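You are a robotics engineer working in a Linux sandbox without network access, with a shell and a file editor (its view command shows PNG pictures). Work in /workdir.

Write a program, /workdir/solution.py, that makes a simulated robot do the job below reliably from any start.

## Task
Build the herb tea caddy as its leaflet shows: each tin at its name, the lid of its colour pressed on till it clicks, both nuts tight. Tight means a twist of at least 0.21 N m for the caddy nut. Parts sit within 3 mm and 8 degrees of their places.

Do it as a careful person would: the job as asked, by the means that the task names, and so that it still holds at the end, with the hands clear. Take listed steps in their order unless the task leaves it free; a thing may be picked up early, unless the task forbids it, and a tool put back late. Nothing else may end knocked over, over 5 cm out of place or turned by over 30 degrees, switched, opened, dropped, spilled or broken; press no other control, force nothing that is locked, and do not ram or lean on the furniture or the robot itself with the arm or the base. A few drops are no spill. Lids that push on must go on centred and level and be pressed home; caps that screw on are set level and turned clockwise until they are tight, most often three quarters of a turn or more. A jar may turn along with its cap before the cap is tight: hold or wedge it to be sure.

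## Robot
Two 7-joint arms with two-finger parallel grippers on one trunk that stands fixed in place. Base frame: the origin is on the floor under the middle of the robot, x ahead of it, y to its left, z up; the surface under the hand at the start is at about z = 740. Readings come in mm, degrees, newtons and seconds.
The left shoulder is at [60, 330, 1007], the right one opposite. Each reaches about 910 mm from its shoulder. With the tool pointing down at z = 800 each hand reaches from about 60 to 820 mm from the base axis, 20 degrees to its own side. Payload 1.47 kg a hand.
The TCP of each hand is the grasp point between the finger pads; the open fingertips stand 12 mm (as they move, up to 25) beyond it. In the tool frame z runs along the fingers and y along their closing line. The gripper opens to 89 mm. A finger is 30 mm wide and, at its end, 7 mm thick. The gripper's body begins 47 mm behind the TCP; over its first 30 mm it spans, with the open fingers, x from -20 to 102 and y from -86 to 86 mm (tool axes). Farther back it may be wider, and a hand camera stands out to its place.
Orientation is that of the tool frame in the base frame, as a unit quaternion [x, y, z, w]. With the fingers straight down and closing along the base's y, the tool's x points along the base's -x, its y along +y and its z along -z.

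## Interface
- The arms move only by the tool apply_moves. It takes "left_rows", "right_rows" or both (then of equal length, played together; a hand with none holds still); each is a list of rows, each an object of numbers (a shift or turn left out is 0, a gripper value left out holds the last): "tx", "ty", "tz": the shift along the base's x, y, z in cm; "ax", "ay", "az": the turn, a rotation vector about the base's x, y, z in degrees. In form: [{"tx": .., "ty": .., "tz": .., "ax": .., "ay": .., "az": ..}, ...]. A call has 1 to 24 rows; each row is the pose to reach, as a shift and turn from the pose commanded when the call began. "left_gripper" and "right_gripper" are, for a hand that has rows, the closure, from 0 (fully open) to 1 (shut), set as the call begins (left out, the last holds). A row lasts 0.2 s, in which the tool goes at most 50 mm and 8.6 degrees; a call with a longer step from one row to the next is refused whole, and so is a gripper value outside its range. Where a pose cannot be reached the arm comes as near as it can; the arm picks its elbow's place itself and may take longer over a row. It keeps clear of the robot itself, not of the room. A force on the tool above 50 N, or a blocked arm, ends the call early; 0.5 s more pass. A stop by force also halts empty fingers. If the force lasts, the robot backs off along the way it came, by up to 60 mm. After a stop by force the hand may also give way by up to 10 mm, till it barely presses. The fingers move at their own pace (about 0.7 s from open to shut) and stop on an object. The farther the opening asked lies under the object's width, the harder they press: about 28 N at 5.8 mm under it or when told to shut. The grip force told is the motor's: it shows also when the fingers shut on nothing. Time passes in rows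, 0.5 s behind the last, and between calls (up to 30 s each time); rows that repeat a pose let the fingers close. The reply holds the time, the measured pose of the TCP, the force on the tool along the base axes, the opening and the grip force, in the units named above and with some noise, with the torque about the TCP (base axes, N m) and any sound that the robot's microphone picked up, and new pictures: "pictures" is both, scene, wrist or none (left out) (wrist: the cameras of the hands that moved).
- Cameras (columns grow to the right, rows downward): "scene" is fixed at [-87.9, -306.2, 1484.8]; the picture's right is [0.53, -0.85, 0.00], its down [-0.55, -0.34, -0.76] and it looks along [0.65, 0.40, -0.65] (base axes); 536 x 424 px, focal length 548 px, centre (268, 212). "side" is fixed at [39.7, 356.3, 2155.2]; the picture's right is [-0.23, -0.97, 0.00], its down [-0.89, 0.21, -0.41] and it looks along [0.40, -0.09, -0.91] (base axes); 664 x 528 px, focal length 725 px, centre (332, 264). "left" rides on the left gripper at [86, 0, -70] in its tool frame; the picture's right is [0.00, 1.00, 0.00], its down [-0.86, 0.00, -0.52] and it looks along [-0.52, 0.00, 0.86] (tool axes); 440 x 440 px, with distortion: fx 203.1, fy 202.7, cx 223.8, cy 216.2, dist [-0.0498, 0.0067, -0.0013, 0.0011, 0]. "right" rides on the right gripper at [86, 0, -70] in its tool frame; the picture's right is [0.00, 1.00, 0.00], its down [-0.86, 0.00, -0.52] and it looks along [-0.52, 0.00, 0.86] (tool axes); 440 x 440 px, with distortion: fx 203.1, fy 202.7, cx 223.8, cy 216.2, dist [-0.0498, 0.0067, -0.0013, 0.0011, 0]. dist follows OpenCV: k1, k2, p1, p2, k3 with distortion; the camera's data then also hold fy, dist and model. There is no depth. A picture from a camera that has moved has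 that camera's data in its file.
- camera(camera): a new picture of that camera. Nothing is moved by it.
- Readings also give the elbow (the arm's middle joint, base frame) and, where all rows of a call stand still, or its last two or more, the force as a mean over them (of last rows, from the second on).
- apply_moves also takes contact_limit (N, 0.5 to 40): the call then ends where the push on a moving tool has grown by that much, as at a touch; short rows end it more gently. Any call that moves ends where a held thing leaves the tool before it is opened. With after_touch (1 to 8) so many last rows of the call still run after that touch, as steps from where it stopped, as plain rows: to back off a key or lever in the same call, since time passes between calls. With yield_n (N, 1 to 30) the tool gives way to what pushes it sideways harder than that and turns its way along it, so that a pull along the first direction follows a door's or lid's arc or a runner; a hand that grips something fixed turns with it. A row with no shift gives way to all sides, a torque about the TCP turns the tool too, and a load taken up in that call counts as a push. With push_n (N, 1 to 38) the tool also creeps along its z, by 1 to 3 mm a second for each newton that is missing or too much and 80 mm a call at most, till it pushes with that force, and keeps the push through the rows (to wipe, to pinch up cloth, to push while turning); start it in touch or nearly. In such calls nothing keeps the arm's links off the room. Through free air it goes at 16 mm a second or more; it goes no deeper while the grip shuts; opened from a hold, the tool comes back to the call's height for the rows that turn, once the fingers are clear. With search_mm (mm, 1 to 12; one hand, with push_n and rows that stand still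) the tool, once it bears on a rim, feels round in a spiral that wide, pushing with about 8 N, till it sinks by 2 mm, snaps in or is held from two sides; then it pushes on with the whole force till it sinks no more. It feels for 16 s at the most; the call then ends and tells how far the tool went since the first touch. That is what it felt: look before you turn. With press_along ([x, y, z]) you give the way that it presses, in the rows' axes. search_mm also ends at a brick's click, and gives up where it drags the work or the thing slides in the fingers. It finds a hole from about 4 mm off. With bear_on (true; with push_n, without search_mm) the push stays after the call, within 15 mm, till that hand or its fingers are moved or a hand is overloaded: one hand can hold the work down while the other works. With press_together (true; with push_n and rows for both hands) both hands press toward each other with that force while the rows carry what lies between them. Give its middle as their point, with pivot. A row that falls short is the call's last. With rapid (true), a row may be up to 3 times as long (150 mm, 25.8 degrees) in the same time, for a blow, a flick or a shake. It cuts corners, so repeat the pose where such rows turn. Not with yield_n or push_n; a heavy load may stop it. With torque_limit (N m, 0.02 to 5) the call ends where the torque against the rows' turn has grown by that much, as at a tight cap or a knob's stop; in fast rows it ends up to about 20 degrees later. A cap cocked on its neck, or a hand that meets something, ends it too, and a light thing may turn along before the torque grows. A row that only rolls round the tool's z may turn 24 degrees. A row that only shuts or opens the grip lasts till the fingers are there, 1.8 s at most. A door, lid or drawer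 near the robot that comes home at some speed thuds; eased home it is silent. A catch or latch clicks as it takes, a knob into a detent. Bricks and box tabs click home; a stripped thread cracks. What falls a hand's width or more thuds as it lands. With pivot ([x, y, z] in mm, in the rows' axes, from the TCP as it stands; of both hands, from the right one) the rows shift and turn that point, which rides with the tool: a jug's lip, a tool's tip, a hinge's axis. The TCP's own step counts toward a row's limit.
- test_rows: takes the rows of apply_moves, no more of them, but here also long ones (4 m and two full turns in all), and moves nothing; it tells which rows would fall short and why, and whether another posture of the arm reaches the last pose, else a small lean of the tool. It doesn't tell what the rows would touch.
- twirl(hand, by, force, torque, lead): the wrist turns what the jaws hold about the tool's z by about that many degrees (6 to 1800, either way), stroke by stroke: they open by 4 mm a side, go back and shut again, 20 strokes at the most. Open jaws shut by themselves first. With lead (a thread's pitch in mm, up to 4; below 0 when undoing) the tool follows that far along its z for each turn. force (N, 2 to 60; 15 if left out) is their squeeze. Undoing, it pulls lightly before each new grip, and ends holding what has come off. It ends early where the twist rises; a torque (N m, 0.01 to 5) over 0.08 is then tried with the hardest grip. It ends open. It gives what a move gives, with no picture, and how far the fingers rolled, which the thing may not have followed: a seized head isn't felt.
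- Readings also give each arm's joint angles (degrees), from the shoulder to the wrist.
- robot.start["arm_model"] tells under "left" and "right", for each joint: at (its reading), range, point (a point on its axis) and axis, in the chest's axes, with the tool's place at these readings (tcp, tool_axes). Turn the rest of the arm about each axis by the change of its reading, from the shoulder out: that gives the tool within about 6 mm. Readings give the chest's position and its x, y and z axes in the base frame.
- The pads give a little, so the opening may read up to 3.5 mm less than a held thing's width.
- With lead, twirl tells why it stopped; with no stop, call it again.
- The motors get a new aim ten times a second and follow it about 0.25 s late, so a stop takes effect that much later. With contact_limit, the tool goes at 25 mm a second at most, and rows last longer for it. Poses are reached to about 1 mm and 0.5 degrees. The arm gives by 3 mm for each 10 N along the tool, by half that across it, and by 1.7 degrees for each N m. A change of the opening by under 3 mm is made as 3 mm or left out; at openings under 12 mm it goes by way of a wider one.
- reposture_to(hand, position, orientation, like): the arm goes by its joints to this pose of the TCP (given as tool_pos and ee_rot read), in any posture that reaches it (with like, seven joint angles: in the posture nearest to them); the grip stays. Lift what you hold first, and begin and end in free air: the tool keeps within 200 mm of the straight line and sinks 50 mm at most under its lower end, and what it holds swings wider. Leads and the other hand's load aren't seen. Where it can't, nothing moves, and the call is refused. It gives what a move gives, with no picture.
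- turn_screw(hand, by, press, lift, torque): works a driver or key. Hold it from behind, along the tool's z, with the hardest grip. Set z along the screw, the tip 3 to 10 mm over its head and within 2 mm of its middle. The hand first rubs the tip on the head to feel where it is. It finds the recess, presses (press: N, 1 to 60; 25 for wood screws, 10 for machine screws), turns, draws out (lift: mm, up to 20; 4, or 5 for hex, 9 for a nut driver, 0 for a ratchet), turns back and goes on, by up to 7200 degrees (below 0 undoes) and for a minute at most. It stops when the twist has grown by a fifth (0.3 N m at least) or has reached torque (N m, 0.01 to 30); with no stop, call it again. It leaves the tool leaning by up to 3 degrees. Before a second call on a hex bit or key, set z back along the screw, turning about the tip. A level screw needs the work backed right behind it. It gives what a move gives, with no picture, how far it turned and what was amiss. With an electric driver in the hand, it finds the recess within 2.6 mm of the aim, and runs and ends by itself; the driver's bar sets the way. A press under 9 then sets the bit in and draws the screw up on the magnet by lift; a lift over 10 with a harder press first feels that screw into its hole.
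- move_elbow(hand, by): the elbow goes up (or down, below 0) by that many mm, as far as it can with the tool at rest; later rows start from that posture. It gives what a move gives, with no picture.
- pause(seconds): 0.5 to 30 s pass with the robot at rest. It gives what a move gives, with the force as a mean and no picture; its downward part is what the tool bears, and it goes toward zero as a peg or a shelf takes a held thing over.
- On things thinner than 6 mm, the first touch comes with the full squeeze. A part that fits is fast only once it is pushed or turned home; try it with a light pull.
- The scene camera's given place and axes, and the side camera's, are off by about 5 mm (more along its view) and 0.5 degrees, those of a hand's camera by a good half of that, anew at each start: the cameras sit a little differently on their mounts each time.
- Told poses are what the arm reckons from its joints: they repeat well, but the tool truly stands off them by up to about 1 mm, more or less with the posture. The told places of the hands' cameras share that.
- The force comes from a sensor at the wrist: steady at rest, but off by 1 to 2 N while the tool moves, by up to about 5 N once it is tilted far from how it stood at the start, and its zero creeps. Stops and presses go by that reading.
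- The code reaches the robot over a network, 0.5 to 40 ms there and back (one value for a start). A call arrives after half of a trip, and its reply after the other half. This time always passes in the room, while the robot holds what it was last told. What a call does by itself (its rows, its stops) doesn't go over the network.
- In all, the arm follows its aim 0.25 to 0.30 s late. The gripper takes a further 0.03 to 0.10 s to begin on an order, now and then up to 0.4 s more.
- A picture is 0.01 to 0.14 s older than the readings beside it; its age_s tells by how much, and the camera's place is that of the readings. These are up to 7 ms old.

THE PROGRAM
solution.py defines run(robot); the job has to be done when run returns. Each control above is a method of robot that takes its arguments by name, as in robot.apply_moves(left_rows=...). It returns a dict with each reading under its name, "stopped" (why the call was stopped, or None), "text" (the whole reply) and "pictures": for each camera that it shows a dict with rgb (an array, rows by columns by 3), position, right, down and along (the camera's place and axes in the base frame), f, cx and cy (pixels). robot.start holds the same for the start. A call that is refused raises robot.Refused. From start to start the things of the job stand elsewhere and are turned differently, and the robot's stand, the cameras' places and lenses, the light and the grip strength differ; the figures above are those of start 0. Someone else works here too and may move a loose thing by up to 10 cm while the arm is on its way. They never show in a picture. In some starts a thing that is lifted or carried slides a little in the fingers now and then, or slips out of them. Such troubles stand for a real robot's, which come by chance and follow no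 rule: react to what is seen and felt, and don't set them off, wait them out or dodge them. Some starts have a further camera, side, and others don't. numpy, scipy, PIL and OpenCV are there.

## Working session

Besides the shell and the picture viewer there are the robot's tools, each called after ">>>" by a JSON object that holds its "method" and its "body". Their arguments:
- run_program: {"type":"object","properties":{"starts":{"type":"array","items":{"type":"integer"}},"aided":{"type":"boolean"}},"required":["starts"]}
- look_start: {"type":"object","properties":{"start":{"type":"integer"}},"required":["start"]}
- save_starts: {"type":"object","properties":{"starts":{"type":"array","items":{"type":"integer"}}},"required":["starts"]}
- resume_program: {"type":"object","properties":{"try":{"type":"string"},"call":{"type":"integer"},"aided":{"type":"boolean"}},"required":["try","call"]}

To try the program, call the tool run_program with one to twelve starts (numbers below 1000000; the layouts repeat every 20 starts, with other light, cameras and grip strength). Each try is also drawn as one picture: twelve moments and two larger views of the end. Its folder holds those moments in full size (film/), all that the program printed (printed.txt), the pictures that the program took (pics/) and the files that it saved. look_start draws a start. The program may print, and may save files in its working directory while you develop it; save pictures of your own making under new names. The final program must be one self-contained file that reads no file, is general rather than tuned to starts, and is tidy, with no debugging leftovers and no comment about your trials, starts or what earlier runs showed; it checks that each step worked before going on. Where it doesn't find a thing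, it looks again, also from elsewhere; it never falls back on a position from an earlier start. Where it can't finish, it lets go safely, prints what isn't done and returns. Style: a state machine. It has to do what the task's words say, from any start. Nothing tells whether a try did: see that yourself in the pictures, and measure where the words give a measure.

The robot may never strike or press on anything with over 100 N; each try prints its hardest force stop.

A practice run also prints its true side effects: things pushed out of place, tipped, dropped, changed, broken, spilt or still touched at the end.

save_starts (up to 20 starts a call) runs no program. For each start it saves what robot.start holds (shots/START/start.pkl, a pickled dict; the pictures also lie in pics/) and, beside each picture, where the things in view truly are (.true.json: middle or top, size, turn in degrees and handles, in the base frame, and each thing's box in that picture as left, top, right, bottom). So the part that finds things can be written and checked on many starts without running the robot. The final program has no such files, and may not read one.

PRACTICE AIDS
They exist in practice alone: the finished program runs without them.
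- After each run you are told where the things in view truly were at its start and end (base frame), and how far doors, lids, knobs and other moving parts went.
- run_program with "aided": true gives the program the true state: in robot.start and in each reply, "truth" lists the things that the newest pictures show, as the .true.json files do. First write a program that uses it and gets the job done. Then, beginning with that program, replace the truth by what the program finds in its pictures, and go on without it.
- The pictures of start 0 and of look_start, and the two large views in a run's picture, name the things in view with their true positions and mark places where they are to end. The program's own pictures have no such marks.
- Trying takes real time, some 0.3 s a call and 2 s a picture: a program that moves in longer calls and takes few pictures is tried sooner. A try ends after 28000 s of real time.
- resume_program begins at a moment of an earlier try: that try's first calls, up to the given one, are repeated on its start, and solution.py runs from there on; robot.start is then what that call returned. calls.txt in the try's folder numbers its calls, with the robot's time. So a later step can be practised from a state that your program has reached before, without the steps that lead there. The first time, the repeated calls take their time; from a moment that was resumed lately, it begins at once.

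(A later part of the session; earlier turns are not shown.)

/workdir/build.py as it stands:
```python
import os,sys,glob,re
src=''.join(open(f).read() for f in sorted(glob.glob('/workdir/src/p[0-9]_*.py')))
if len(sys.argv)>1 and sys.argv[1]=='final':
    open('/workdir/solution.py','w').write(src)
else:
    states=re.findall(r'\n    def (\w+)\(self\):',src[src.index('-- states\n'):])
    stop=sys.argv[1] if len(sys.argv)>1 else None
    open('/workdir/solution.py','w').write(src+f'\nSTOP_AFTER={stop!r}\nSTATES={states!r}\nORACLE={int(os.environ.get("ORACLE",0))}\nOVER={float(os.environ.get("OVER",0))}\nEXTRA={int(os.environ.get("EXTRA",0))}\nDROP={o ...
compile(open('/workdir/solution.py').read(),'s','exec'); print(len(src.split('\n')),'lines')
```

```bash
cd /workdir; cat src/p3_vision.py
```

```text
# ---------------------------------------------------------------- pictures

# Middle hue, half range of hues, least and greatest saturation.
COLOURS = {"pink": (340, 24, 0.13, 0.85), "green": (110, 38, 0.25, 1.1),
           "yellow": (50, 14, 0.44, 1.1), "orange": (22, 14, 0.50, 1.1),
           "purple": (274, 26, 0.22, 1.1), "blue": (223, 19, 0.30, 1.1),
           "wood": (25, 14, 0.33, 1.1), "pale": (40, 12, 0.20, 0.80),
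           "beech": (34, 17, 0.24, 0.80), "brass": (48, 16, 0.25, 1.1),
           "tinted": (0, 360, 0.27, 1.1), "plain": (0, 360, -1.0, 0.30),
           "mat": (160, 55, 0.07, 0.36), "ground": (0, 360, -1.0, 0.42)}


def ramp(value, width):
    return np.clip(0.5 + value / width, 0, 1)


def sample(image, pixels, method=cv2.INTER_LINEAR):
    grid = np.asarray(pixels, np.float32)
    return cv2.remap(image, grid if grid.ndim == 3 else grid[:, None], None, method)


class Camera:
    """A hand camera: its lens, its place on the tool and its colour balance."""

    def __init__(self, picture, tool):
        axes = Rotation.from_matrix(np.array([picture["right"], picture["down"], picture["along"]], float).T)
        self.mount = tool.inverse() @ Pose(picture["position"], axes.as_matrix())
        self.focal = np.array([picture["f"], picture.get("fy", picture["f"])])
        self.centre = np.array([picture["cx"], picture["cy"]])
        self.dist = np.array(picture.get("dist", [0] * 5), float)
        self.rows, self.columns = picture["rgb"].shape[:2]
        grid = np.stack(np.meshgrid(np.arange(0, self.columns, 4), np.arange(0, self.rows, 4)), -1)
        flat = cv2.undistortPoints((grid.reshape(-1, 1, 2) + 1.5 - self.centre) / self.focal,
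                                   np.eye(3), self.dist)[:, 0]
        self.rays = np.column_stack([flat, np.ones(len(flat))])
        self.balance = np.ones(3, np.float32)

    def take_balance(self, pictures):
        """Make the brighter of the greyish surfaces in these pictures neutral."""
        pixels = np.vstack([cv2.blur(p, (5, 5))[:self.rows * 3 // 4:3, ::3].reshape(-1, 3) for p in pictures])
        top, low = pixels.max(1).astype(float), pixels.min(1)
        grey = (top - low < 0.25 * top) & (top > 50) & (top < 240)
        if grey.sum() > 200:
            pixels = pixels[grey & (top >= np.median(top[grey]))].astype(np.float32)
            self.balance = 1 / np.median(pixels / pixels.mean(1, keepdims=True), axis=0)

    def project(self, local):
        depth = local[..., 2]
        x, y = (local[..., i] / np.maximum(depth, 1.0) for i in (0, 1))
        k1, k2, p1, p2, k3 = self.dist
        r = np.minimum(x * x + y * y, 9.0)
        bent = np.stack([x * k + 2 * p1 * x * y + p2 * (r + 2 * x * x),
                         y * k + p1 * (r + 2 * y * y) + 2 * p2 * x * y], -1)
        return np.where(depth[..., None] > 15, np.clip(bent * self.focal + self.centre, -99, 999), -99)


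class View:
    """A picture of a hand camera, with the tool's pose and opening."""

    def __init__(self, camera, rgb, tool, gap):
        self.camera, self.rgb, self.tool, self.fingers = camera, rgb, tool, hand(tool, gap, whole=False)
        self.image = cv2.GaussianBlur(self.rgb.astype(np.float32), (0, 0), 0.7)
        self.maps = {}

    @property
    def pose(self):
        return self.tool @ self.camera.mount

    def project(self, points):
        return self.camera.project(self.pose.into(points))

    def colour(self, name):
        """How much each pixel has this colour, from 0 to 1. Glare makes light wood paler and more yellow."""
        if "hsv" not in self.maps:
            smooth = cv2.GaussianBlur(self.image, (0, 0), 0.7) * self.camera.balance
            self.maps["hsv"] = cv2.split(cv2.cvtColor(smooth + 3, cv2.COLOR_RGB2HSV))
        if name not in self.maps:
            hue, saturation, value = self.maps["hsv"]
            middle, half, least, most = COLOURS[name]
            glare = ramp(self.image.max(2) - 240, 16) * (name in ("pale", "beech"))
            middle, half, least = middle + 12 * glare, half + 12 * glare, least - 0.1 * glare
            self.maps[name] = (ramp(half - np.abs(wrap(hue - middle)), 8) * ramp(value - 24, 12)
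                               * ramp(saturation - least, 0.08) * ramp(most - saturation, 0.08))
        return self.maps[name]

    def shows(self, points, thing, others):
        """Which of these points of the thing can be seen."""
        u = self.project(points)
        seen = (u > 5).all(1) & (u < np.subtract(self.rgb.shape[1::-1], 6)).all(1)
        if seen.any():
            eye, inside = self.pose.p, points[seen]
            screens = (([thing], 0, -0.6), ([self.fingers], 1.5, 0.8), (others, 1.5, 0.0), (others, 9, 2.0))
            seen[seen] = ~np.any([hidden_by(things, eye, inside + unit(eye - inside) * ahead, margin)
                                  for things, ahead, margin in screens], axis=0)
        return seen

    def open_pixels(self, things):
        """1 where the picture shows neither the hand nor any of the things."""
        camera, far = self.camera, self.pose.out(self.camera.rays * 2000)
        for thing in (self.fingers, *things):
            if thing.pose not in self.maps:
                self.maps[thing.pose] = hidden_by([thing], self.pose.p, far, 1.0)
        clear = ~np.any([self.maps[thing.pose] for thing in (self.fingers, *things)], axis=0)
        clear = clear.reshape(-1, math.ceil(camera.columns / 4)).astype(np.float32)
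        return cv2.resize(clear, (camera.columns, camera.rows))

    def edges(self, marks, reach):
        """Look across each mark for the edge, up to reach pixels off.

        Gives the pixels found, the directions across the marks and where an edge was there.
        """
        u = self.project(marks[:, :3])
        along = unit(self.project(marks[:, :3] + marks[:, 3:6] * 0.5) - u)
        across = along[:, ::-1] * [-1, 1]
        steps = np.arange(-reach - 2.5, reach + 2.51, 0.25)
        grid = u[:, None] + steps[:, None] * across[:, None]
        profile = sum(sample(self.image, grid + k * along[:, None], cv2.INTER_CUBIC)
                      for k in (-1.2, 0, 1.2)) / 3
        white = profile.min(2)
        strength = np.where(marks[:, 6:] > 0, white[:, 8:-8] - (white[:, :-16] + white[:, 16:]) / 2,
                            np.linalg.norm(profile[:, 10:-6] - profile[:, 6:-10], axis=2))
        left, middle, right = strength[:, :-2], strength[:, 1:-1], strength[:, 2:]
        offsets = steps[9:-9]
        merit = np.where((middle >= left) & (middle > right), middle, 0)
        best = np.argmax(merit * np.exp(-0.8 * (offsets / reach) ** 2), axis=1)
        a, b, c = (v[np.arange(len(best)), best] for v in (left, middle, right))
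        offset = offsets[best] + np.clip(0.125 * (a - c) / (a - 2 * b + c - 1e-6), -0.2, 0.2)
        return u + offset[:, None] * across, across, merit[np.arange(len(best)), best] > 6


# ---------------------------------------------------------------- fitting shapes to pictures

# How far a pose may be off: three shifts in mm, then three turns in degrees.
LOOSE = (20, 20, 10, 10, 10, 10)
STANDING = (20, 20, 5, 0.1, 0.1, 10)
RESTING = (20, 20, 3, 0.5, 0.5, 10)
SEATED = (10, 10, 0.3, 0.3, 0.3, 3)
SLIDING = (20, 20, 0.02, 0.01, 0.01, 10)
HELD_OUT = (3, 3, 3, 4, 4, 4)
HELD_ASKEW = (2, 1, 3, 12, 4, 2)
HELD_FAST = (0.5, 0.2, 0.5, 0.1, 0.3, 0.1)
HELD_LOOSELY = (0.7, 0.2, 4, 0.1, 2, 0.1)
HELD_LEVEL = (0.05, 0.05, 4, 0.05, 0.05, 0.05)
COARSE, FINE = (6, 4, 3, 2, 1.5), (3, 2, 1.5, 1.5)
# The merits from which a thing counts as found, no other views are taken and no other pose is tried.
FOUND, LIKELY, SURE = 0.18, 0.3, 0.42
SHADE = 0.45


def visible_marks(thing, view, others):
    marks = thing.shape.edges(thing.pose.into(view.pose.p))
    marks = np.hstack([thing.pose.out(marks[:, :3]), marks[:, 3:6] @ thing.pose.R.T, marks[:, 6:]])
    return marks[view.shows(marks[:, :3], thing, others)]


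def fit(things, views, others, slack, reaches=FINE, axes=np.eye(3), camera=None):
    """Move the things, within the slack along these axes, till their edges match the views.

    With camera, that camera's place on its tool is adjusted along with them.
    """
    count = 6 * len(things)
    spread = np.array(list(slack) * len(things) + ([3, 3, 3, 0.5, 0.5, 0.5] if camera else []), float)
    moved = np.zeros(len(spread))
    for reach in reaches:
        slopes, misses = [], []
        for k, thing in enumerate(things):
            rest = list(others) + things[:k] + things[k + 1:]
            for view in views:
                marks = visible_marks(thing, view, rest)
                if len(marks) < 4:
                    continue
                found, across, good = view.edges(marks, reach)
                points, found, across = marks[good, :3], found[good], across[good]
                now = view.project(points)
                pull = np.stack([((view.project(points + d * 0.1) - now) * across).sum(1) * 10
                                 for d in np.eye(3)], 1)
                slope = np.zeros((len(points), len(spread)))
                turn = np.radians(np.cross(points - thing.pose.p, pull))
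                slope[:, 6 * k:6 * k + 6] = np.hstack([pull @ axes, turn @ axes])
                if view.camera is camera:
                    eye = view.pose
                    turn = np.radians(np.cross(points - eye.p, pull))
                    slope[:, count:] = -np.hstack([pull @ eye.R, turn @ eye.R])
                slopes.append(slope)
                misses.append(((found - now) * across).sum(1))
        if not slopes:
            return
        slope, miss, step = np.vstack(slopes), np.concatenate(misses), 0 * moved
        for scale in (reach, reach / 2, reach / 4, reach / 4):
            weighted = slope.T / (1 + ((miss - slope @ step) / scale) ** 2) / max(1, reach / 2) ** 2
            step = np.linalg.solve(weighted @ slope + np.diag(spread ** -2),
                                   weighted @ miss - moved / spread ** 2)
        moved += step
        for thing, part in zip(things, step.reshape(-1, 6)):
            turn = rot(axes @ part[3:])
            if thing.shape.round:
                turn = swing(thing.pose.z, turn @ thing.pose.z)
            thing.pose = thing.pose.turned(turn).shifted(axes @ part[:3])
        if camera:
            camera.mount = camera.mount @ Pose(step[-6:-3], rot(step[-3:]))


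def evidence(thing, views, others):
    """The share of its edges and of its colours that show where the thing is thought to be.

    The edges along each of its axes are counted apart, so that the many long ones cannot make up for the ends.
    """
    hits, counts, spots = np.zeros(3), np.zeros(3), {}
    for view in views:
        marks = visible_marks(thing, view, others)
        if len(marks) < 4:
            continue
        found, _, good = view.edges(marks, 2.5)
        good &= np.linalg.norm(found - view.project(marks[:, :3]), axis=1) < 1.0
        ways = np.abs(marks[:, 3:6] @ thing.pose.R).argmax(1)
        hits += np.bincount(ways[good], minlength=3)
        counts += np.bincount(ways, minlength=3)
        for colour, points in thing.shape.spots:
            points = thing.pose.out(points)
            points = points[view.shows(points, thing, others)]
            if len(points):
                spots.setdefault(colour, []).append(sample(view.colour(colour), view.project(points)))
    chief = thing.shape.spots[0][0]
    shares = [np.vstack(values).mean() if colour == chief else 0.3 + 0.7 * np.vstack(values).mean()
              for colour, values in spots.items()]
    if not shares:
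        return 0.0, 0.0
    weights = np.sqrt(counts)
    edges = np.prod(((hits + 0.5) / (counts + 2)) ** (weights / weights.sum()))
    return edges, math.prod(shares) ** (1 / len(shares))


def merit(thing, views, others, shade=0.0):
    """How well the views show the thing at its pose. The share shade of its colours is taken on trust."""
    edges, colours = evidence(thing, views, others)
    return edges * (shade + (1 - shade) * colours)


def calibrate(camera, things, views, slack):
    """Find the camera's true place on its tool by the things in these views, from several first guesses."""
    mount, poses, results = camera.mount, [thing.pose for thing in things], []
    own = [view for view in views if view.camera is camera]
    for shift in [0 * UP] + [spin(a)[:, 0] * (9 if a % 60 else 4.5) for a in range(0, 360, 30)]:
        camera.mount, trials = mount.shifted(shift), list(map(Thing.at, things, poses))
        for reaches in ((8, 6, 4, 3), (3, 2, 1.5)):
            fit(trials, views, [], slack, reaches, camera=camera)
        results.append((sum(evidence(trial, own, [])[0] for trial in trials), camera.mount, trials))
    _, camera.mount, trials = max(results, key=first_item)
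    fit(trials, views, [], slack, camera=camera)
    for thing, trial in zip(things, trials):
        thing.pose = trial.pose


def shows_underside(part, view, others):
    """Whether the upper face of a lid or a nut has the dark ring of its underside, and is not smooth."""
    body = part.shape.solids[0]
    face = part.pose.shifted(-part.pose.z * 2 * body.half[2] * (part.tilt > 90))
    rings = np.array([face.out(ring(body.half[0] - inward, 0, 24)[:, :3]) for inward in range(7, 1, -1)])
    seen = view.shows(rings[-1], part, others)
    if seen.sum() < 16:
        return part.tilt > 90
    light = sample(view.image, view.project(rings))[:, seen].sum(2) + 1
    return np.median(light.min(0) / light.max(0)) < 0.85


def slots_filled(divider, views):
    """How much of the divider's colour the views show where its slots should be."""
    points = divider.pose.out(divider.shape.slots)
    return np.mean([sample(view.colour("pale"), view.project(points)) for view in views])


def poses_near(thing, flips):
    """Other poses from which a fit may come out better."""
    pose, foot = thing.pose, thing.pose.out(-UP * thing.shape.height)
    ways = [spin(heading(pose.y) + a)[:, 0] for a in range(0, 360, 90)]
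    poses = [pose.shifted(way * 7) for way in ways]
    if thing.shape.round and thing.tilt < 45:
        poses += [pose.turned(swing(pose.z, UP), about) for about in (foot, pose.p)]
        poses += [pose.turned(rot(way * 10), foot) for way in ways]
    if not thing.shape.round and thing.tilt > 45:
        poses += [pose.turned(rot(pose.x * s * 10), about) for s in SIGNS for about in (foot, pose.p)]
    return poses + [thing.flipped] * flips


def poses_caught(thing):
    """Poses in which a part stays when it falls aslant into the place where it has this pose."""
    lift = UP * (thing.shape.height - 20) / 2
    if not thing.shape.round:
        return [thing.pose.turned(rot(thing.pose.y * s * 15), thing.middle).shifted(1.5 * lift) for s in SIGNS]
    return [pose.turned(rot(spin(a)[:, 1] * 48), thing.middle).shifted(spin(a)[:, 0] * aside + lift)
            for pose in (thing.pose, thing.flipped) for a in range(0, 360, 30) for aside in (5, 14)]


def poses_scattered(thing):
    """Poses all round that of the thing, for one that may lie at any slant."""
    offsets = np.random.default_rng(0).normal(size=(40, 2, 3))
    reach = min(20.0, 700 / thing.shape.radius)
    poses = [thing.pose.turned(rot(turn * reach), thing.middle).shifted(shift * 8) for turn, shift in offsets]
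    return [thing.flipped] + poses


class Mosaic:
    """Views laid over each other on level planes, without the pixels that show the given things."""

    def __init__(self, views, things, area, cell):
        self.views, self.cell, self.planes = views, cell, {}
        self.open = [view.open_pixels(things) for view in views]
        self.ground = np.stack(np.meshgrid(*(np.arange(a, b, cell) for a, b in zip(*area))), -1)

    def plane(self, colour, z):
        """How much of the colour the views show at this height, as a mean over those that see it."""
        if (colour, z) not in self.planes:
            points = np.dstack([self.ground, np.full(self.ground.shape[:2], z)]).astype(np.float32)
            total = looks = 0
            for view, clear in zip(self.views, self.open):
                u = view.project(points)
                total = total + sample(view.colour(colour) * clear, u)
                looks = looks + sample(0.7 * clear + 0.3 * view.open_pixels([]), u)
            self.planes[colour, z] = total / (looks + 0.3)
        return self.planes[colour, z]

    def table_outline(self):
        """The corners of the outline round the largest stretches of bare table or mat, if there are any."""
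        bare = cv2.morphologyEx(np.uint8(self.plane("ground", TABLE) > 0.5), cv2.MORPH_OPEN, np.ones((5, 5)))
        outlines = cv2.findContours(bare, cv2.RETR_EXTERNAL, cv2.CHAIN_APPROX_SIMPLE)[0]
        large = [line for line in outlines if cv2.contourArea(line) > 0.3 * max(map(cv2.contourArea, outlines))]
        return cv2.convexHull(np.vstack(large))[:, 0] * self.cell + self.ground[0, 0] if large else None


class Search(Mosaic):
    """The search for a thing by its shape and colours, in an area and within the table's outline.

    A thing that may have fallen can lean, and lie the other way up or at the table's very edge.
    The pixels that show other things are left out, unless it is looked for on top of them.
    """

    def __init__(self, thing, views, others, area, outline, fallen, on_top=False):
        super().__init__(views, [] if on_top else others, area, max(3.0, thing.shape.radius / 40))
        self.thing, self.shape, self.others, self.fallen = thing, thing.shape, others, fallen
        top = np.zeros(self.ground.shape[:2], np.uint8)
        cv2.fillConvexPoly(top, np.int32(np.round((outline - self.ground[0, 0]) / self.cell)), 1)
        self.table = top if fallen else cv2.erode(top, np.ones([1 + 2 * round(18 / self.cell)] * 2))

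    def match(self, lie):
        """For each place on the ground, how well the shape fits there when it lies so."""
        cells = math.ceil((self.shape.radius + 12) / self.cell)
        steps = np.arange(-cells, cells + 1) * self.cell
        patch = np.stack(np.meshgrid(steps, steps, [0.0]), -1)[:, :, 0]
        cues, scores = {}, []
        for colour, solid in self.shape.paint:
            cues.setdefault((colour, round(lie.out(solid.pose.p)[2])), []).append(solid)
        for (colour, z), solids in cues.items():
            gap = np.min([s.distance(lie.into(patch + UP * z)) for s in solids], axis=0)
            inside, halo = gap < 0.3, (gap > self.cell) & (gap < self.cell + 8)
            if inside.sum() > 20:
                side = np.round(np.arctan2(*np.gradient(gap)) * 2 / math.pi).astype(int) % 4
                halo = halo / (1 + np.bincount(side[halo], minlength=4)[side])
                kernel = (inside / inside.sum() - halo / halo.sum()).astype(np.float32)
                scores.append(cv2.filter2D(self.plane(colour, z), -1, kernel, borderType=cv2.BORDER_CONSTANT))
        return scores[0] * np.mean([0.3 + 0.7 * score.clip(0) for score in scores[1:]] or [1.0], axis=0)

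    def guesses(self, rest, floor):
        """The likeliest poses of the shape in one of its ways to lie."""
        turn, period, _ = rest
        lift = floor - (self.shape.skin @ rot(turn).T)[:, 2].min()
        step = min(20.0, 200 * self.cell / self.shape.radius)
        lie = Pose(UP * lift + rot(turn)[:, 2] * LEVEL * self.shape.height / 2, rot(turn))
        lies = [Pose(R=spin(yaw)) @ lie for yaw in np.linspace(0, period, max(1, round(period / step)), endpoint=False)]
        scores = np.array([self.match(lie) for lie in lies]) * self.table
        least = max(0.04, 0.45 * scores.max())
        for _ in range(3):
            k, row, column = np.unravel_index(np.argmax(scores), scores.shape)
            if scores[k, row, column] < least:
                return
            place = self.ground[row, column]
            yield lies[k].shifted([*place, 0])
            scores[:, np.linalg.norm(self.ground - place, axis=2) < 0.6 * self.shape.radius] = 0

    def possible(self, thing):
        """Whether it would lie on the table there, neither in the air nor within a part."""
        if not sample(self.table, [(thing.middle[:2] - self.ground[0, 0]) / self.cell], cv2.INTER_NEAREST):
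            return False
        low = thing.bottom < TABLE + 28
        lies = low and abs(wrap(thing.tilt, 90)) < 28
        may_lean = low or self.shape.radius > 25 or abs(wrap(thing.tilt, 180)) < 28
        leans = may_lean and any(thing.clearance(other, 9.0) < 8 for other in self.others)
        if self.shape.width and not ((lies or leans) and thing.bottom > TABLE - 12):
            return False
        walls = [other for other in self.others if other.name == "box" or other.shape.slots]
        if self.fallen and self.shape.round and any(thing.clearance(wall, 0.0) < -4.6 for wall in walls):
            return False
        share, most, rise = (0.5, 0.2, 4) if self.shape.round else (0.75, 0.12 if self.fallen else 0.02, 0)
        core = thing.middle + share * (thing.surface()[0] - thing.middle) + thing.pose.z * rise
        return all((other.distance(core) < 0).mean() < most for other in self.others
                   if other.shape.width or other.name == "box")

    def tried(self, starts, slack, shade=0.0):
        """The merit and the pose of the best fit from these starts."""
        views = [view for view in self.views if len(visible_marks(self.thing.at(starts[0]), view, [])) > 12]
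        best = (0.0, None)
        for start in starts:
            trial = self.thing.at(start)
            fit([trial], views, self.others, slack, COARSE)
            score = merit(trial, self.views, self.others, shade)
            if score > best[0] and self.possible(trial):
                best = (score, trial.pose)
        return best

    def bettered(self, found, starts_from, slack):
        """Go on from a merit and a pose for as long as the starts round that pose give better fits."""
        while found[1]:
            before, found = found, max(found, self.tried(starts_from(self.thing.at(found[1])), slack), key=first_item)
            if found[0] < before[0] + 0.02:
                break
        return found

    def best(self, floor, enough):
        """The merit and the pose of the best fit on a floor of about that height."""
        best = (0.0, None)
        for rest in self.shape.rests + [(SLANTED, 360, 0)] * (self.fallen and self.shape.round):
            turn, _, lean = rest
            lean = max(lean, 15 * self.fallen)
            slack = LOOSE if lean else RESTING if self.shape.width else STANDING
            found = (0.0, None)
            for pose in self.guesses(rest, floor):
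                middle, axes = self.thing.at(pose).middle, (pose.x, pose.y)[:1 + (self.shape.round or self.fallen)]
                starts = [pose] + [pose.turned(rot(axis * s * lean)) for axis in axes for s in SIGNS if lean]
                if self.shape.width and not self.shape.round:
                    starts += [pose.shifted(pose.x * s * 9) for s in SIGNS]
                if turn in (ON_END, SLANTED):
                    starts = [pose.turned(spin(a), middle) for a in range(0, 360, 45)]
                    starts += [start.shifted(start.z * self.shape.height / 4) for start in starts]
                elif turn != UPRIGHT and self.shape.width:
                    starts += [start.turned(spin(180), middle) for start in starts]
                found = max(found, self.tried(starts, slack), key=first_item)
            flips = bool(self.shape.width) and (turn != UPRIGHT or self.fallen and self.shape.round)
            best = max(best, self.bettered(found, functools.partial(poses_near, flips=flips), slack), key=first_item)
            if best[0] > enough and self.thing.at(best[1]).tilt < 30:
                break
        return best
```

```bash
cd /workdir; cp -r src dev/src_051; python build.py final; md5sum solution.py; ls runs/047_start168 | head; tail -22 runs/047_start168/calls.txt | cut -c1-330; cat dev/nuts.py; cat dev/chk.py
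```

```text
2310 lines
19e5e9b32e590cd58279137e3647877d  solution.py
calls.txt
film
film.png
log.pkl
pics
printed.txt
solution.py
817 1503.1 s apply_moves
818 1509.0 s twirl
819 1510.5 s apply_moves
820 1512.4 s apply_moves
821 1514.2 s apply_moves
822 1519.7 s twirl
823 1521.3 s apply_moves
824 1522.7 s apply_moves
825 1524.1 s apply_moves
826 1537.2 s twirl
827 1538.8 s apply_moves
828 1540.2 s apply_moves
829 1541.6 s apply_moves
830 1547.2 s twirl
831 1548.7 s apply_moves
832 1550.1 s apply_moves
833 1551.5 s apply_moves
834 1552.5 s apply_moves
835 1554.4 s apply_moves
836 1555.8 s apply_moves
837 1555.8 s camera
838 1558.7 s apply_moves
import sys,re,glob
for f in sorted(glob.glob('/workdir/runs/%s*/printed.txt'%sys.argv[1])):
    L=open(f,errors='ignore').read().split('\n'); cur=None
    for l in L:
        if l.startswith('  TIGHTEN'): cur=[]
        elif cur is not None and re.match(r'  [A-Z_]+:|  !!',l):
            k=next((i for i,x in enumerate(cur) if x[0] in 'HWw' or float(x)>0.16),len(cur))
            print(f.split('/')[-2],'free strokes',k,' '.join(cur[max(0,k-2):]), l[:12].strip()); cur=None
        elif cur is not None and 'torque_limit' in l:
            T=re.search(r' T(-?[\d.]+)',l).group(1); cur.append('H' if 'stopped' in l else T)
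        elif cur is not None and "'by': 20" in l:
            cur.append('W' if 'rose' in l else 'w')
"""python dev/chk.py  <<< lines: tag bx by yaw | yellow green pink blue purple orange (x y each) | handle x y"""
import sys, math, numpy as np
C=[(-60,30),(0,30),(60,30),(-60,-30),(0,-30),(60,-30)]
for l in sys.stdin:
    w=l.replace('|',' ').replace(',',' ').split()
    if not w: continue
    v=list(map(float,w[1:])); b=np.array(v[:2]); a=math.radians(v[2]); R=np.array([[math.cos(a),-math.sin(a)],[math.sin(a),math.cos(a)]])
    d=[np.linalg.norm(np.array(v[3+2*i:5+2*i])-b-R@C[i]) for i in range(6)]
    print(w[0],' '.join('%.1f'%x for x in d),'handle %.1f'%np.linalg.norm(np.array(v[15:17])-b) if len(v)>15 else '')
```

>>> {"method": "run_program", "body": {"starts": [176,177,178,179,180,181,182,183]}}

```text
start 176: the program ran to its end; ended at 1602 s after 862 calls; force stops 0; side effects: none; picture: runs/051_start176/film.png
truly, at the start (base frame, mm): herb caddy box middle [628.0, 204.0, 774.0], turned -91.0 degrees; long divider middle [591.0, 512.0, 767.0], turned -89.0 degrees; cross divider middle [669.0, 586.0, 767.0], turned -89.0 degrees; cross divider middle [672.0, 442.0, 767.0], turned -89.0 degrees; chamomile tin middle [778.0, -198.0, 779.0], turned -95.0 degrees; mint tin middle [816.0, -101.0, 774.0], turned 24.0 degrees; horchata tin middle [745.0, -19.0, 779.0], turned -164.0 degrees; aniseed tin middle [673.0, -182.0, 779.0], turned -90.0 degrees; guayusa tin middle [673.0, -100.0, 779.0], turned -90.0 degrees; verbena tin middle [673.0, -18.0, 779.0], turned -90.0 degrees; caddy handle middle [628.0, 563.0, 786.0], turned 92.0 degrees; yellow tin lid middle [505.0, -225.0, 756.0], turned -171.0 degrees; green tin lid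 middle [515.0, -100.0, 756.0], turned -90.0 degrees; pink tin lid middle [515.0, -18.0, 756.0], turned -90.0 degrees; blue tin lid middle [584.0, -257.0, 747.0], turned 80.0 degrees; purple tin lid middle [593.0, -100.0, 756.0], turned -90.0 degrees
truly, at the end (base frame, mm): herb caddy box middle [626.0, 203.0, 774.0], turned -92.0 degrees; long divider middle [626.0, 202.0, 770.0], turned 88.0 degrees; cross divider middle [627.0, 233.0, 770.0], turned 178.0 degrees; cross divider middle [626.0, 173.0, 770.0], turned 178.0 degrees; chamomile tin middle [658.0, 262.0, 782.0], turned 173.0 degrees; mint tin middle [657.0, 202.0, 782.0], turned -84.0 degrees; horchata tin middle [656.0, 142.0, 782.0], turned -160.0 degrees; aniseed tin middle [597.0, 264.0, 782.0], turned 104.0 degrees; guayusa tin middle [596.0, 203.0, 782.0], turned -106.0 degrees; verbena tin middle [594.0, 143.0, 782.0], turned -61.0 degrees; caddy handle middle [626.0, 203.0, 831.0], turned -92.0 degrees; yellow tin lid middle [658.0, 262.0, 811.0], turned -79.0 degrees; green tin lid middle [657.0, 202.0, 811.0], turned -135.0 degrees; pink tin lid middle [656.0, 142.0, 811.0], turned -121.0 degrees; blue tin lid middle [597.0, 264.0, 811.0], turned 71.0 degrees; purple tin lid middle [596.0, 203.0, 811.0], turned -61.0 degrees
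pink tin: it is not where it was
blue lid: the blue lid left the fingers
The caddy is built.

start 177: the program ran to its end; ended at 1344 s after 745 calls; force stops 0; side effects: none; picture: runs/051_start177/film.png
truly, at the start (base frame, mm): herb caddy box middle [521.0, 200.0, 774.0], turned -124.0 degrees; long divider middle [540.0, 510.0, 767.0], turned -90.0 degrees; cross divider middle [620.0, 582.0, 767.0], turned -90.0 degrees; cross divider middle [620.0, 438.0, 767.0], turned -90.0 degrees; chamomile tin middle [736.0, -187.0, 779.0], turned -25.0 degrees; mint tin middle [730.0, -77.0, 779.0], turned -99.0 degrees; horchata tin middle [713.0, 13.0, 779.0], turned 156.0 degrees; aniseed tin middle [633.0, -169.0, 779.0], turned 46.0 degrees; guayusa tin middle [610.0, -83.0, 779.0], turned 165.0 degrees; verbena tin middle [623.0, -18.0, 779.0], turned -90.0 degrees; caddy handle middle [697.0, 593.0, 786.0], turned 73.0 degrees; yellow tin lid middle [423.0, -256.0, 747.0], turned -5.0 degrees; green tin lid middle [465.0, -100.0, 756.0], turned -90.0 degrees; pink tin lid middle [471.0, -6.0, 756.0], turned 110.0 degrees; blue tin lid middle [538.0, -241.0, 753.0], turned -18.0 degrees; purple tin lid middle [543.0, -100.0, 756.0], turned -90.0 degrees
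truly, at the end (base frame, mm): herb caddy box middle [519.0, 200.0, 774.0], turned -124.0 degrees; long divider middle [520.0, 201.0, 770.0], turned -124.0 degrees; cross divider middle [504.0, 175.0, 770.0], turned 146.0 degrees; cross divider middle [536.0, 226.0, 770.0], turned 146.0 degrees; chamomile tin middle [578.0, 233.0, 782.0], turned 75.0 degrees; mint tin middle [546.0, 184.0, 782.0], turned -13.0 degrees; horchata tin middle [513.0, 134.0, 782.0], turned 153.0 degrees; aniseed tin middle [527.0, 268.0, 782.0], turned -167.0 degrees; guayusa tin middle [495.0, 217.0, 782.0], turned -154.0 degrees; verbena tin middle [461.0, 166.0, 782.0], turned -58.0 degrees; caddy handle middle [519.0, 201.0, 831.0], turned 56.0 degrees; yellow tin lid middle [578.0, 233.0, 811.0], turned -175.0 degrees; green tin lid middle [546.0, 184.0, 811.0], turned -34.0 degrees; pink tin lid middle [513.0, 134.0, 811.0], turned 17.0 degrees; blue tin lid middle [527.0, 268.0, 811.0], turned 38.0 degrees; purple tin lid middle [495.0, 217.0, 811.0], turned -139.0 degrees
orange tin: it is not between the fingers
The caddy is built.

start 178: the program ran to its end; ended at 1347 s after 750 calls; force stops 0; side effects: none; picture: runs/051_start178/film.png
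truly, at the start (base frame, mm): herb caddy box middle [584.0, 327.0, 774.0], turned -17.0 degrees; long divider middle [540.0, 610.0, 767.0], turned -90.0 degrees; cross divider middle [620.0, 682.0, 767.0], turned -90.0 degrees; cross divider middle [620.0, 538.0, 767.0], turned -90.0 degrees; chamomile tin middle [705.0, -82.0, 779.0], turned -90.0 degrees; mint tin middle [765.0, 9.0, 775.0], turned 28.0 degrees; horchata tin middle [705.0, 82.0, 779.0], turned -90.0 degrees; aniseed tin middle [622.0, -183.0, 763.0], turned 1.0 degrees; guayusa tin middle [623.0, 0.0, 779.0], turned -90.0 degrees; verbena tin middle [623.0, 82.0, 779.0], turned -90.0 degrees; caddy handle middle [705.0, 610.0, 790.0], turned -90.0 degrees; yellow tin lid middle [454.0, -151.0, 752.0], turned 11.0 degrees; green tin lid middle [465.0, 0.0, 756.0], turned -90.0 degrees; pink tin lid middle [465.0, 82.0, 756.0], turned -90.0 degrees; blue tin lid middle [543.0, -82.0, 756.0], turned -90.0 degrees; purple tin lid middle [543.0, 0.0, 756.0], turned -90.0 degrees
truly, at the end (base frame, mm): herb caddy box middle [584.0, 328.0, 774.0], turned -17.0 degrees; long divider middle [584.0, 328.0, 770.0], turned 163.0 degrees; cross divider middle [556.0, 337.0, 770.0], turned -107.0 degrees; cross divider middle [613.0, 319.0, 770.0], turned -107.0 degrees; chamomile tin middle [536.0, 374.0, 782.0], turned -60.0 degrees; mint tin middle [593.0, 356.0, 782.0], turned 21.0 degrees; horchata tin middle [651.0, 338.0, 782.0], turned -93.0 degrees; aniseed tin middle [518.0, 317.0, 782.0], turned 133.0 degrees; guayusa tin middle [575.0, 298.0, 782.0], turned -32.0 degrees; verbena tin middle [633.0, 281.0, 782.0], turned 12.0 degrees; caddy handle middle [584.0, 328.0, 831.0], turned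 163.0 degrees; yellow tin lid middle [536.0, 374.0, 811.0], turned 84.0 degrees; green tin lid middle [593.0, 356.0, 811.0], turned -93.0 degrees; pink tin lid middle [651.0, 338.0, 811.0], turned -46.0 degrees; blue tin lid middle [518.0, 317.0, 811.0], turned -1.0 degrees; purple tin lid middle [575.0, 298.0, 811.0], turned 11.0 degrees
green tin: it is not between the fingers
The caddy is built.

start 179: the program ran to its end; ended at 1281 s after 719 calls; force stops 0; side effects: none; picture: runs/051_start179/film.png
truly, at the start (base frame, mm): herb caddy box middle [597.0, 201.0, 774.0], turned -90.0 degrees; long divider middle [538.0, 506.0, 767.0], turned -91.0 degrees; cross divider middle [619.0, 577.0, 767.0], turned -91.0 degrees; cross divider middle [617.0, 433.0, 767.0], turned -91.0 degrees; chamomile tin middle [705.0, -182.0, 779.0], turned -90.0 degrees; mint tin middle [767.0, -99.0, 774.0], turned -140.0 degrees; horchata tin middle [705.0, -18.0, 779.0], turned -90.0 degrees; aniseed tin middle [629.0, -273.0, 763.0], turned -179.0 degrees; guayusa tin middle [623.0, -100.0, 779.0], turned -90.0 degrees; verbena tin middle [623.0, -18.0, 779.0], turned -90.0 degrees; caddy handle middle [703.0, 504.0, 790.0], turned -91.0 degrees; yellow tin lid middle [438.0, -231.0, 753.0], turned 168.0 degrees; green tin lid middle [476.0, -87.0, 756.0], turned 89.0 degrees; pink tin lid middle [465.0, -18.0, 756.0], turned -90.0 degrees; blue tin lid middle [588.0, -166.0, 756.0], turned -3.0 degrees; purple tin lid middle [543.0, -100.0, 756.0], turned -90.0 degrees
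truly, at the end (base frame, mm): herb caddy box middle [591.0, 198.0, 774.0], turned -94.0 degrees; long divider middle [591.0, 199.0, 770.0], turned 86.0 degrees; cross divider middle [589.0, 169.0, 770.0], turned 176.0 degrees; cross divider middle [593.0, 229.0, 770.0], turned 176.0 degrees; chamomile tin middle [625.0, 256.0, 782.0], turned -90.0 degrees; mint tin middle [621.0, 197.0, 782.0], turned -156.0 degrees; horchata tin middle [618.0, 137.0, 782.0], turned -108.0 degrees; aniseed tin middle [565.0, 260.0, 782.0], turned -112.0 degrees; guayusa tin middle [561.0, 200.0, 782.0], turned -94.0 degrees; verbena tin middle [558.0, 141.0, 782.0], turned -64.0 degrees; caddy handle middle [591.0, 199.0, 831.0], turned 86.0 degrees; yellow tin lid middle [625.0, 256.0, 811.0], turned -131.0 degrees; green tin lid middle [621.0, 197.0, 811.0], turned 26.0 degrees; pink tin lid middle [618.0, 137.0, 811.0], turned -94.0 degrees; blue tin lid middle [565.0, 260.0, 811.0], turned 53.0 degrees; purple tin lid middle [561.0, 200.0, 811.0], turned -78.0 degrees
blue tin: it is not between the fingers
yellow lid: the fingers shut to 0 mm
first nut: it does not show in its place
first nut: the fingers met something on the way down
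first nut: the fingers met something on the way down
first nut: the fingers met something on the way down
first nut: the fingers met something on the way down
first nut: the fingers met something on the way down
first nut: the fingers met something on the way down
first nut: the fingers met something on the way down
first nut: the fingers met something on the way down
Not done: first nut, second nut

start 180: the program ran to its end; ended at 1373 s after 796 calls; force stops 0; side effects: none; picture: runs/051_start180/film.png
truly, at the start (base frame, mm): herb caddy box middle [554.0, 237.0, 774.0], turned 18.0 degrees; long divider middle [547.0, 523.0, 767.0], turned -89.0 degrees; cross divider middle [626.0, 596.0, 767.0], turned -89.0 degrees; cross divider middle [628.0, 452.0, 767.0], turned -89.0 degrees; chamomile tin middle [705.0, -182.0, 779.0], turned -90.0 degrees; mint tin middle [769.0, -91.0, 774.0], turned 3.0 degrees; horchata tin middle [695.0, -31.0, 779.0], turned 87.0 degrees; aniseed tin middle [620.0, -254.0, 770.0], turned -97.0 degrees; guayusa tin middle [623.0, -100.0, 779.0], turned -90.0 degrees; verbena tin middle [608.0, 13.0, 779.0], turned 14.0 degrees; caddy handle middle [751.0, 571.0, 786.0], turned -114.0 degrees; yellow tin lid middle [471.0, -243.0, 753.0], turned -107.0 degrees; green tin lid middle [465.0, -100.0, 756.0], turned -90.0 degrees; pink tin lid middle [465.0, -18.0, 756.0], turned -90.0 degrees; blue tin lid middle [543.0, -182.0, 756.0], turned -90.0 degrees; purple tin lid middle [543.0, -100.0, 756.0], turned -90.0 degrees
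truly, at the end (base frame, mm): herb caddy box middle [553.0, 239.0, 774.0], turned 18.0 degrees; long divider middle [553.0, 239.0, 770.0], turned -162.0 degrees; cross divider middle [582.0, 249.0, 770.0], turned 108.0 degrees; cross divider middle [524.0, 230.0, 770.0], turned 108.0 degrees; chamomile tin middle [487.0, 249.0, 782.0], turned -10.0 degrees; mint tin middle [544.0, 268.0, 782.0], turned 84.0 degrees; horchata tin middle [600.0, 287.0, 782.0], turned 135.0 degrees; aniseed tin middle [505.0, 192.0, 782.0], turned -65.0 degrees; guayusa tin middle [562.0, 211.0, 782.0], turned 4.0 degrees; verbena tin middle [620.0, 229.0, 782.0], turned -28.0 degrees; caddy handle middle [553.0, 239.0, 831.0], turned -161.0 degrees; yellow tin lid middle [487.0, 249.0, 811.0], turned 17.0 degrees; green tin lid middle [544.0, 268.0, 811.0], turned -70.0 degrees; pink tin lid middle [600.0, 287.0, 811.0], turned -117.0 degrees; blue tin lid middle [505.0, 192.0, 811.0], turned -87.0 degrees; purple tin lid middle [562.0, 211.0, 811.0], turned -25.0 degrees
The caddy is built.

start 181: the program ran to its end; ended at 1441 s after 807 calls; force stops 0; side effects: none; picture: runs/051_start181/film.png
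truly, at the start (base frame, mm): herb caddy box middle [559.0, 239.0, 774.0], turned -166.0 degrees; long divider middle [537.0, 510.0, 767.0], turned -88.0 degrees; cross divider middle [615.0, 585.0, 767.0], turned -88.0 degrees; cross divider middle [620.0, 441.0, 767.0], turned -88.0 degrees; chamomile tin middle [730.0, -195.0, 779.0], turned -49.0 degrees; mint tin middle [783.0, -93.0, 770.0], turned 167.0 degrees; horchata tin middle [688.0, -40.0, 779.0], turned -163.0 degrees; aniseed tin middle [642.0, -215.0, 779.0], turned -60.0 degrees; guayusa tin middle [623.0, -100.0, 779.0], turned -90.0 degrees; verbena tin middle [623.0, -18.0, 779.0], turned -90.0 degrees; caddy handle middle [702.0, 517.0, 790.0], turned -88.0 degrees; yellow tin lid middle [465.0, -243.0, 753.0], turned -74.0 degrees; green tin lid middle [465.0, -100.0, 756.0], turned -90.0 degrees; pink tin lid middle [465.0, -18.0, 756.0], turned -90.0 degrees; blue tin lid middle [544.0, -257.0, 747.0], turned 5.0 degrees; purple tin lid middle [543.0, -100.0, 756.0], turned -90.0 degrees
truly, at the end (base frame, mm): herb caddy box middle [558.0, 241.0, 774.0], turned -167.0 degrees; long divider middle [558.0, 241.0, 770.0], turned -167.0 degrees; cross divider middle [529.0, 234.0, 770.0], turned 103.0 degrees; cross divider middle [587.0, 248.0, 770.0], turned 103.0 degrees; chamomile tin middle [623.0, 225.0, 782.0], turned 23.0 degrees; mint tin middle [565.0, 211.0, 782.0], turned -153.0 degrees; horchata tin middle [508.0, 197.0, 782.0], turned -75.0 degrees; aniseed tin middle [610.0, 284.0, 782.0], turned 58.0 degrees; guayusa tin middle [551.0, 270.0, 782.0], turned 103.0 degrees; verbena tin middle [493.0, 257.0, 782.0], turned -137.0 degrees; caddy handle middle [558.0,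 241.0, 831.0], turned -167.0 degrees; yellow tin lid middle [623.0, 225.0, 811.0], turned 88.0 degrees; green tin lid middle [565.0, 211.0, 811.0], turned -47.0 degrees; pink tin lid middle [508.0, 197.0, 811.0], turned -137.0 degrees; blue tin lid middle [610.0, 284.0, 811.0], turned 124.0 degrees; purple tin lid middle [551.0, 270.0, 811.0], turned -1.0 degrees
The caddy is built.

start 182: the program ran to its end; ended at 1466 s after 839 calls; force stops 0; side effects: none; picture: runs/051_start182/film.png
truly, at the start (base frame, mm): herb caddy box middle [630.0, 116.0, 774.0], turned 15.0 degrees; long divider middle [590.0, 410.0, 767.0], turned -90.0 degrees; cross divider middle [670.0, 482.0, 767.0], turned -90.0 degrees; cross divider middle [670.0, 338.0, 767.0], turned -90.0 degrees; chamomile tin middle [779.0, -295.0, 779.0], turned 134.0 degrees; mint tin middle [816.0, -189.0, 774.0], turned -44.0 degrees; horchata tin middle [755.0, -118.0, 779.0], turned -90.0 degrees; aniseed tin middle [693.0, -305.0, 779.0], turned 36.0 degrees; guayusa tin middle [682.0, -225.0, 779.0], turned -144.0 degrees; verbena tin middle [673.0, -118.0, 779.0], turned -90.0 degrees; caddy handle middle [789.0, 494.0, 781.0], turned -48.0 degrees; yellow tin lid middle [468.0, -331.0, 752.0], turned 1.0 degrees; green tin lid middle [515.0, -200.0, 756.0], turned -90.0 degrees; pink tin lid middle [515.0, -118.0, 756.0], turned -90.0 degrees; blue tin lid middle [582.0, -336.0, 754.0], turned 85.0 degrees; purple tin lid middle [593.0, -200.0, 756.0], turned -90.0 degrees
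truly, at the end (base frame, mm): herb caddy box middle [621.0, 116.0, 774.0], turned 22.0 degrees; long divider middle [621.0, 116.0, 770.0], turned -158.0 degrees; cross divider middle [593.0, 105.0, 770.0], turned 112.0 degrees; cross divider middle [649.0, 128.0, 770.0], turned 112.0 degrees; chamomile tin middle [555.0, 122.0, 782.0], turned -160.0 degrees; mint tin middle [611.0, 143.0, 782.0], turned 37.0 degrees; horchata tin middle [666.0, 168.0, 782.0], turned -38.0 degrees; aniseed tin middle [577.0, 66.0, 782.0], turned -16.0 degrees; guayusa tin middle [633.0, 89.0, 782.0], turned -122.0 degrees; verbena tin middle [688.0, 110.0, 782.0], turned -129.0 degrees; caddy handle middle [621.0, 116.0, 831.0], turned 22.0 degrees; yellow tin lid middle [555.0, 122.0, 811.0], turned 144.0 degrees; green tin lid middle [611.0, 143.0, 811.0], turned -22.0 degrees; pink tin lid middle [666.0, 168.0, 811.0], turned -83.0 degrees; blue tin lid middle [577.0, 66.0, 811.0], turned 127.0 degrees; purple tin lid middle [633.0, 89.0, 811.0], turned -68.0 degrees
The caddy is built.

start 183: the program ran to its end; ended at 1278 s after 718 calls; force stops 0; side effects: none; picture: runs/051_start183/film.png
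truly, at the start (base frame, mm): herb caddy box middle [557.0, 243.0, 774.0], turned 169.0 degrees; long divider middle [530.0, 509.0, 767.0], turned -91.0 degrees; cross divider middle [611.0, 580.0, 767.0], turned -91.0 degrees; cross divider middle [609.0, 436.0, 767.0], turned -91.0 degrees; chamomile tin middle [767.0, -189.0, 774.0], turned -6.0 degrees; mint tin middle [762.0, -96.0, 775.0], turned -127.0 degrees; horchata tin middle [728.0, 16.0, 779.0], turned 92.0 degrees; aniseed tin middle [623.0, -160.0, 779.0], turned 176.0 degrees; guayusa tin middle [623.0, -100.0, 779.0], turned -90.0 degrees; verbena tin middle [623.0, -18.0, 779.0], turned -90.0 degrees; caddy handle middle [722.0, 578.0, 781.0], turned 114.0 degrees; yellow tin lid middle [410.0, -222.0, 752.0], turned 58.0 degrees; green tin lid middle [465.0, -131.0, 756.0], turned 22.0 degrees; pink tin lid middle [465.0, -18.0, 756.0], turned -90.0 degrees; blue tin lid middle [546.0, -226.0, 756.0], turned 155.0 degrees; purple tin lid middle [543.0, -100.0, 756.0], turned -90.0 degrees
truly, at the end (base frame, mm): herb caddy box middle [557.0, 245.0, 774.0], turned 169.0 degrees; long divider middle [557.0, 245.0, 770.0], turned 169.0 degrees; cross divider middle [527.0, 251.0, 770.0], turned -101.0 degrees; cross divider middle [586.0, 239.0, 770.0], turned -101.0 degrees; chamomile tin middle [610.0, 205.0, 782.0], turned 65.0 degrees; mint tin middle [551.0, 215.0, 782.0], turned -79.0 degrees; horchata tin middle [493.0, 227.0, 782.0], turned 158.0 degrees; aniseed tin middle [622.0, 263.0, 782.0], turned 175.0 degrees; guayusa tin middle [562.0, 274.0, 782.0], turned -86.0 degrees; verbena tin middle [503.0, 286.0, 782.0], turned 19.0 degrees; caddy handle middle [557.0, 245.0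, 831.0], turned 169.0 degrees; yellow tin lid middle [610.0, 205.0, 811.0], turned 31.0 degrees; green tin lid middle [551.0, 215.0, 811.0], turned 56.0 degrees; pink tin lid middle [493.0, 227.0, 811.0], turned -146.0 degrees; blue tin lid middle [622.0, 263.0, 811.0], turned -152.0 degrees; purple tin lid middle [562.0, 274.0, 811.0], turned -85.0 degrees
The caddy is built.
```

```bash
cd /workdir; md5sum solution.py; python dev/chk.py <<'E'
176 626 203 -92 | 658 262 657 202 656 142 597 264 596 203 594 143 | 626 203
177 519 200 -124 | 578 233 546 184 513 134 527 268 495 217 461 166 | 519 201
178 584 328 -17 | 536 374 593 356 651 338 518 317 575 298 633 281 | 584 328
179 591 198 -94 | 625 256 621 197 618 137 565 260 561 200 558 141 | 591 199
180 553 239 18 | 487 249 544 268 600 287 505 192 562 211 620 229 | 553 239
181 558 241 -167 | 623 225 565 211 508 197 610 284 551 270 493 257 | 558 241
182 621 116 22 | 555 122 611 143 666 168 577 66 633 89 688 110 | 621 116
183 557 245 169 | 610 205 551 215 493 227 622 263 562 274 503 286 | 557 245
E
awk '{print $1,$2,$4}' runs/051_start179/calls.txt | tail -190 | tr '\n' ';' | sed 's/apply_moves/m/g'; echo; ls runs/051_start179/pics | grep png | tail -24 | tr '\n' ' '
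```

```text
19e5e9b32e590cd58279137e3647877d  solution.py
176 0.1 1.0 2.1 1.1 1.0 1.1 handle 0.0
177 0.6 2.3 2.7 1.6 0.9 1.1 handle 1.0
178 0.6 0.7 1.4 0.2 1.3 0.9 handle 0.0
179 0.3 1.1 1.6 0.3 0.1 1.3 handle 1.0
180 0.3 0.5 1.2 0.2 0.6 0.7 handle 0.0
181 0.3 0.8 2.1 0.4 0.3 0.3 handle 0.0
182 1.1 1.5 1.8 0.5 1.1 0.7 handle 0.0
183 0.9 0.6 0.6 0.4 0.9 0.8 handle 0.0
530 949.4 m;531 950.4 m;532 951.5 m;533 953.5 m;534 958.3 m;535 958.3 camera;536 963.2 m;537 964.2 m;538 964.2 camera;539 965.9 m;540 965.9 camera;541 967.0 m;542 969.1 m;543 970.8 m;544 971.8 m;545 972.9 m;546 974.9 m;547 979.6 m;548 979.7 camera;549 984.6 m;550 985.6 m;551 985.6 camera;552 988.5 m;553 988.5 camera;554 990.1 m;555 992.6 m;556 992.6 camera;557 993.9 m;558 994.9 m;559 996.9 m;560 1001.8 m;561 1004.2 m;562 1004.2 camera;563 1005.7 m;564 1010.1 m;565 1011.3 m;566 1013.2 m;567 1014.6 m;568 1014.6 camera;569 1018.9 m;570 1018.9 camera;571 1020.4 m;572 1023.1 m;573 1023.1 camera;574 1024.4 m;575 1025.4 m;576 1027.3 m;577 1032.3 m;578 1032.3 camera;579 1033.8 m;580 1035.7 m;581 1036.7 m;582 1050.2 m;583 1051.2 m;584 1053.2 m;585 1055.4 m;586 1057.2 m;587 1058.9 m;588 1060.7 m;589 1062.5 m;590 1064.2 m;591 1066.0 m;592 1068.1 m;593 1070.1 m;594 1071.8 m;595 1073.6 m;596 1075.3 m;597 1077.1 m;598 1078.8 m;599 1080.6 m;600 1082.3 m;601 1084.1 m;602 1086.2 m;603 1088.0 m;604 1090.0 m;605 1091.7 m;606 1093.5 m;607 1095.2 m;608 1097.0 m;609 1099.2 m;610 1100.9 m;611 1102.7 m;612 1104.4 m;613 1106.2 m;614 1107.9 m;615 1109.7 m;616 1111.4 m;617 1113.3 m;618 1115.0 m;619 1116.8 m;620 1118.5 m;621 1120.3 m;622 1122.0 m;623 1123.9 m;624 1125.7 m;625 1127.4 m;626 1129.2 m;627 1131.0 m;628 1132.8 m;629 1134.5 m;630 1136.3 m;631 1138.0 m;632 1139.8 m;633 1141.5 m;634 1143.3 m;635 1144.8 m;636 1146.6 m;637 1148.5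 m;638 1150.2 m;639 1152.0 m;640 1153.7 m;641 1155.5 m;642 1157.2 m;643 1159.1 m;644 1160.8 m;645 1162.7 m;646 1164.4 m;647 1166.2 m;648 1168.0 m;649 1169.8 m;650 1171.5 m;651 1173.3 m;652 1175.3 m;653 1177.0 m;654 1178.8 m;655 1180.5 m;656 1182.3 m;657 1184.0 m;658 1186.2 m;659 1187.9 m;660 1189.7 m;661 1191.6 m;662 1193.8 m;663 1195.5 m;664 1197.4 m;665 1199.0 m;666 1211.2 twirl;667 1212.3 m;668 1214.3 m;669 1215.6 m;670 1215.6 camera;671 1217.6 m;672 1217.6 camera;673 1222.6 m;674 1223.5 m;675 1223.5 camera;676 1224.6 m;677 1229.7 m;678 1230.8 m;679 1230.8 camera;680 1231.8 m;681 1233.9 m;682 1235.0 m;683 1236.4 m;684 1236.4 camera;685 1237.4 m;686 1239.5 m;687 1240.7 m;688 1242.1 m;689 1242.1 camera;690 1243.1 m;691 1245.2 m;692 1246.3 m;693 1247.7 m;694 1247.7 camera;695 1248.8 m;696 1250.8 m;697 1252.0 m;698 1253.4 m;699 1253.4 camera;700 1254.4 m;701 1256.5 m;702 1257.7 m;703 1259.0 m;704 1259.0 camera;705 1260.1 m;706 1262.2 m;707 1263.4 m;708 1264.7 m;709 1264.7 camera;710 1265.7 m;711 1267.8 m;712 1269.0 m;713 1270.3 m;714 1270.3 camera;715 1271.3 m;716 1273.3 m;717 1274.9 m;718 1276.9 m;719 1281.5 m;
575_left.png 583_left.png 586_left.png 588_left.png 597_left.png 600_left.png 602_left.png 605_left.png 611_left.png 617_left.png 619_left.png 623_left.png 628_left.png 723_left.png 725_left.png 728_left.png 732_left.png 737_left.png 742_left.png 747_left.png 752_left.png 758_left.png 763_left.png 768_left.png 
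```

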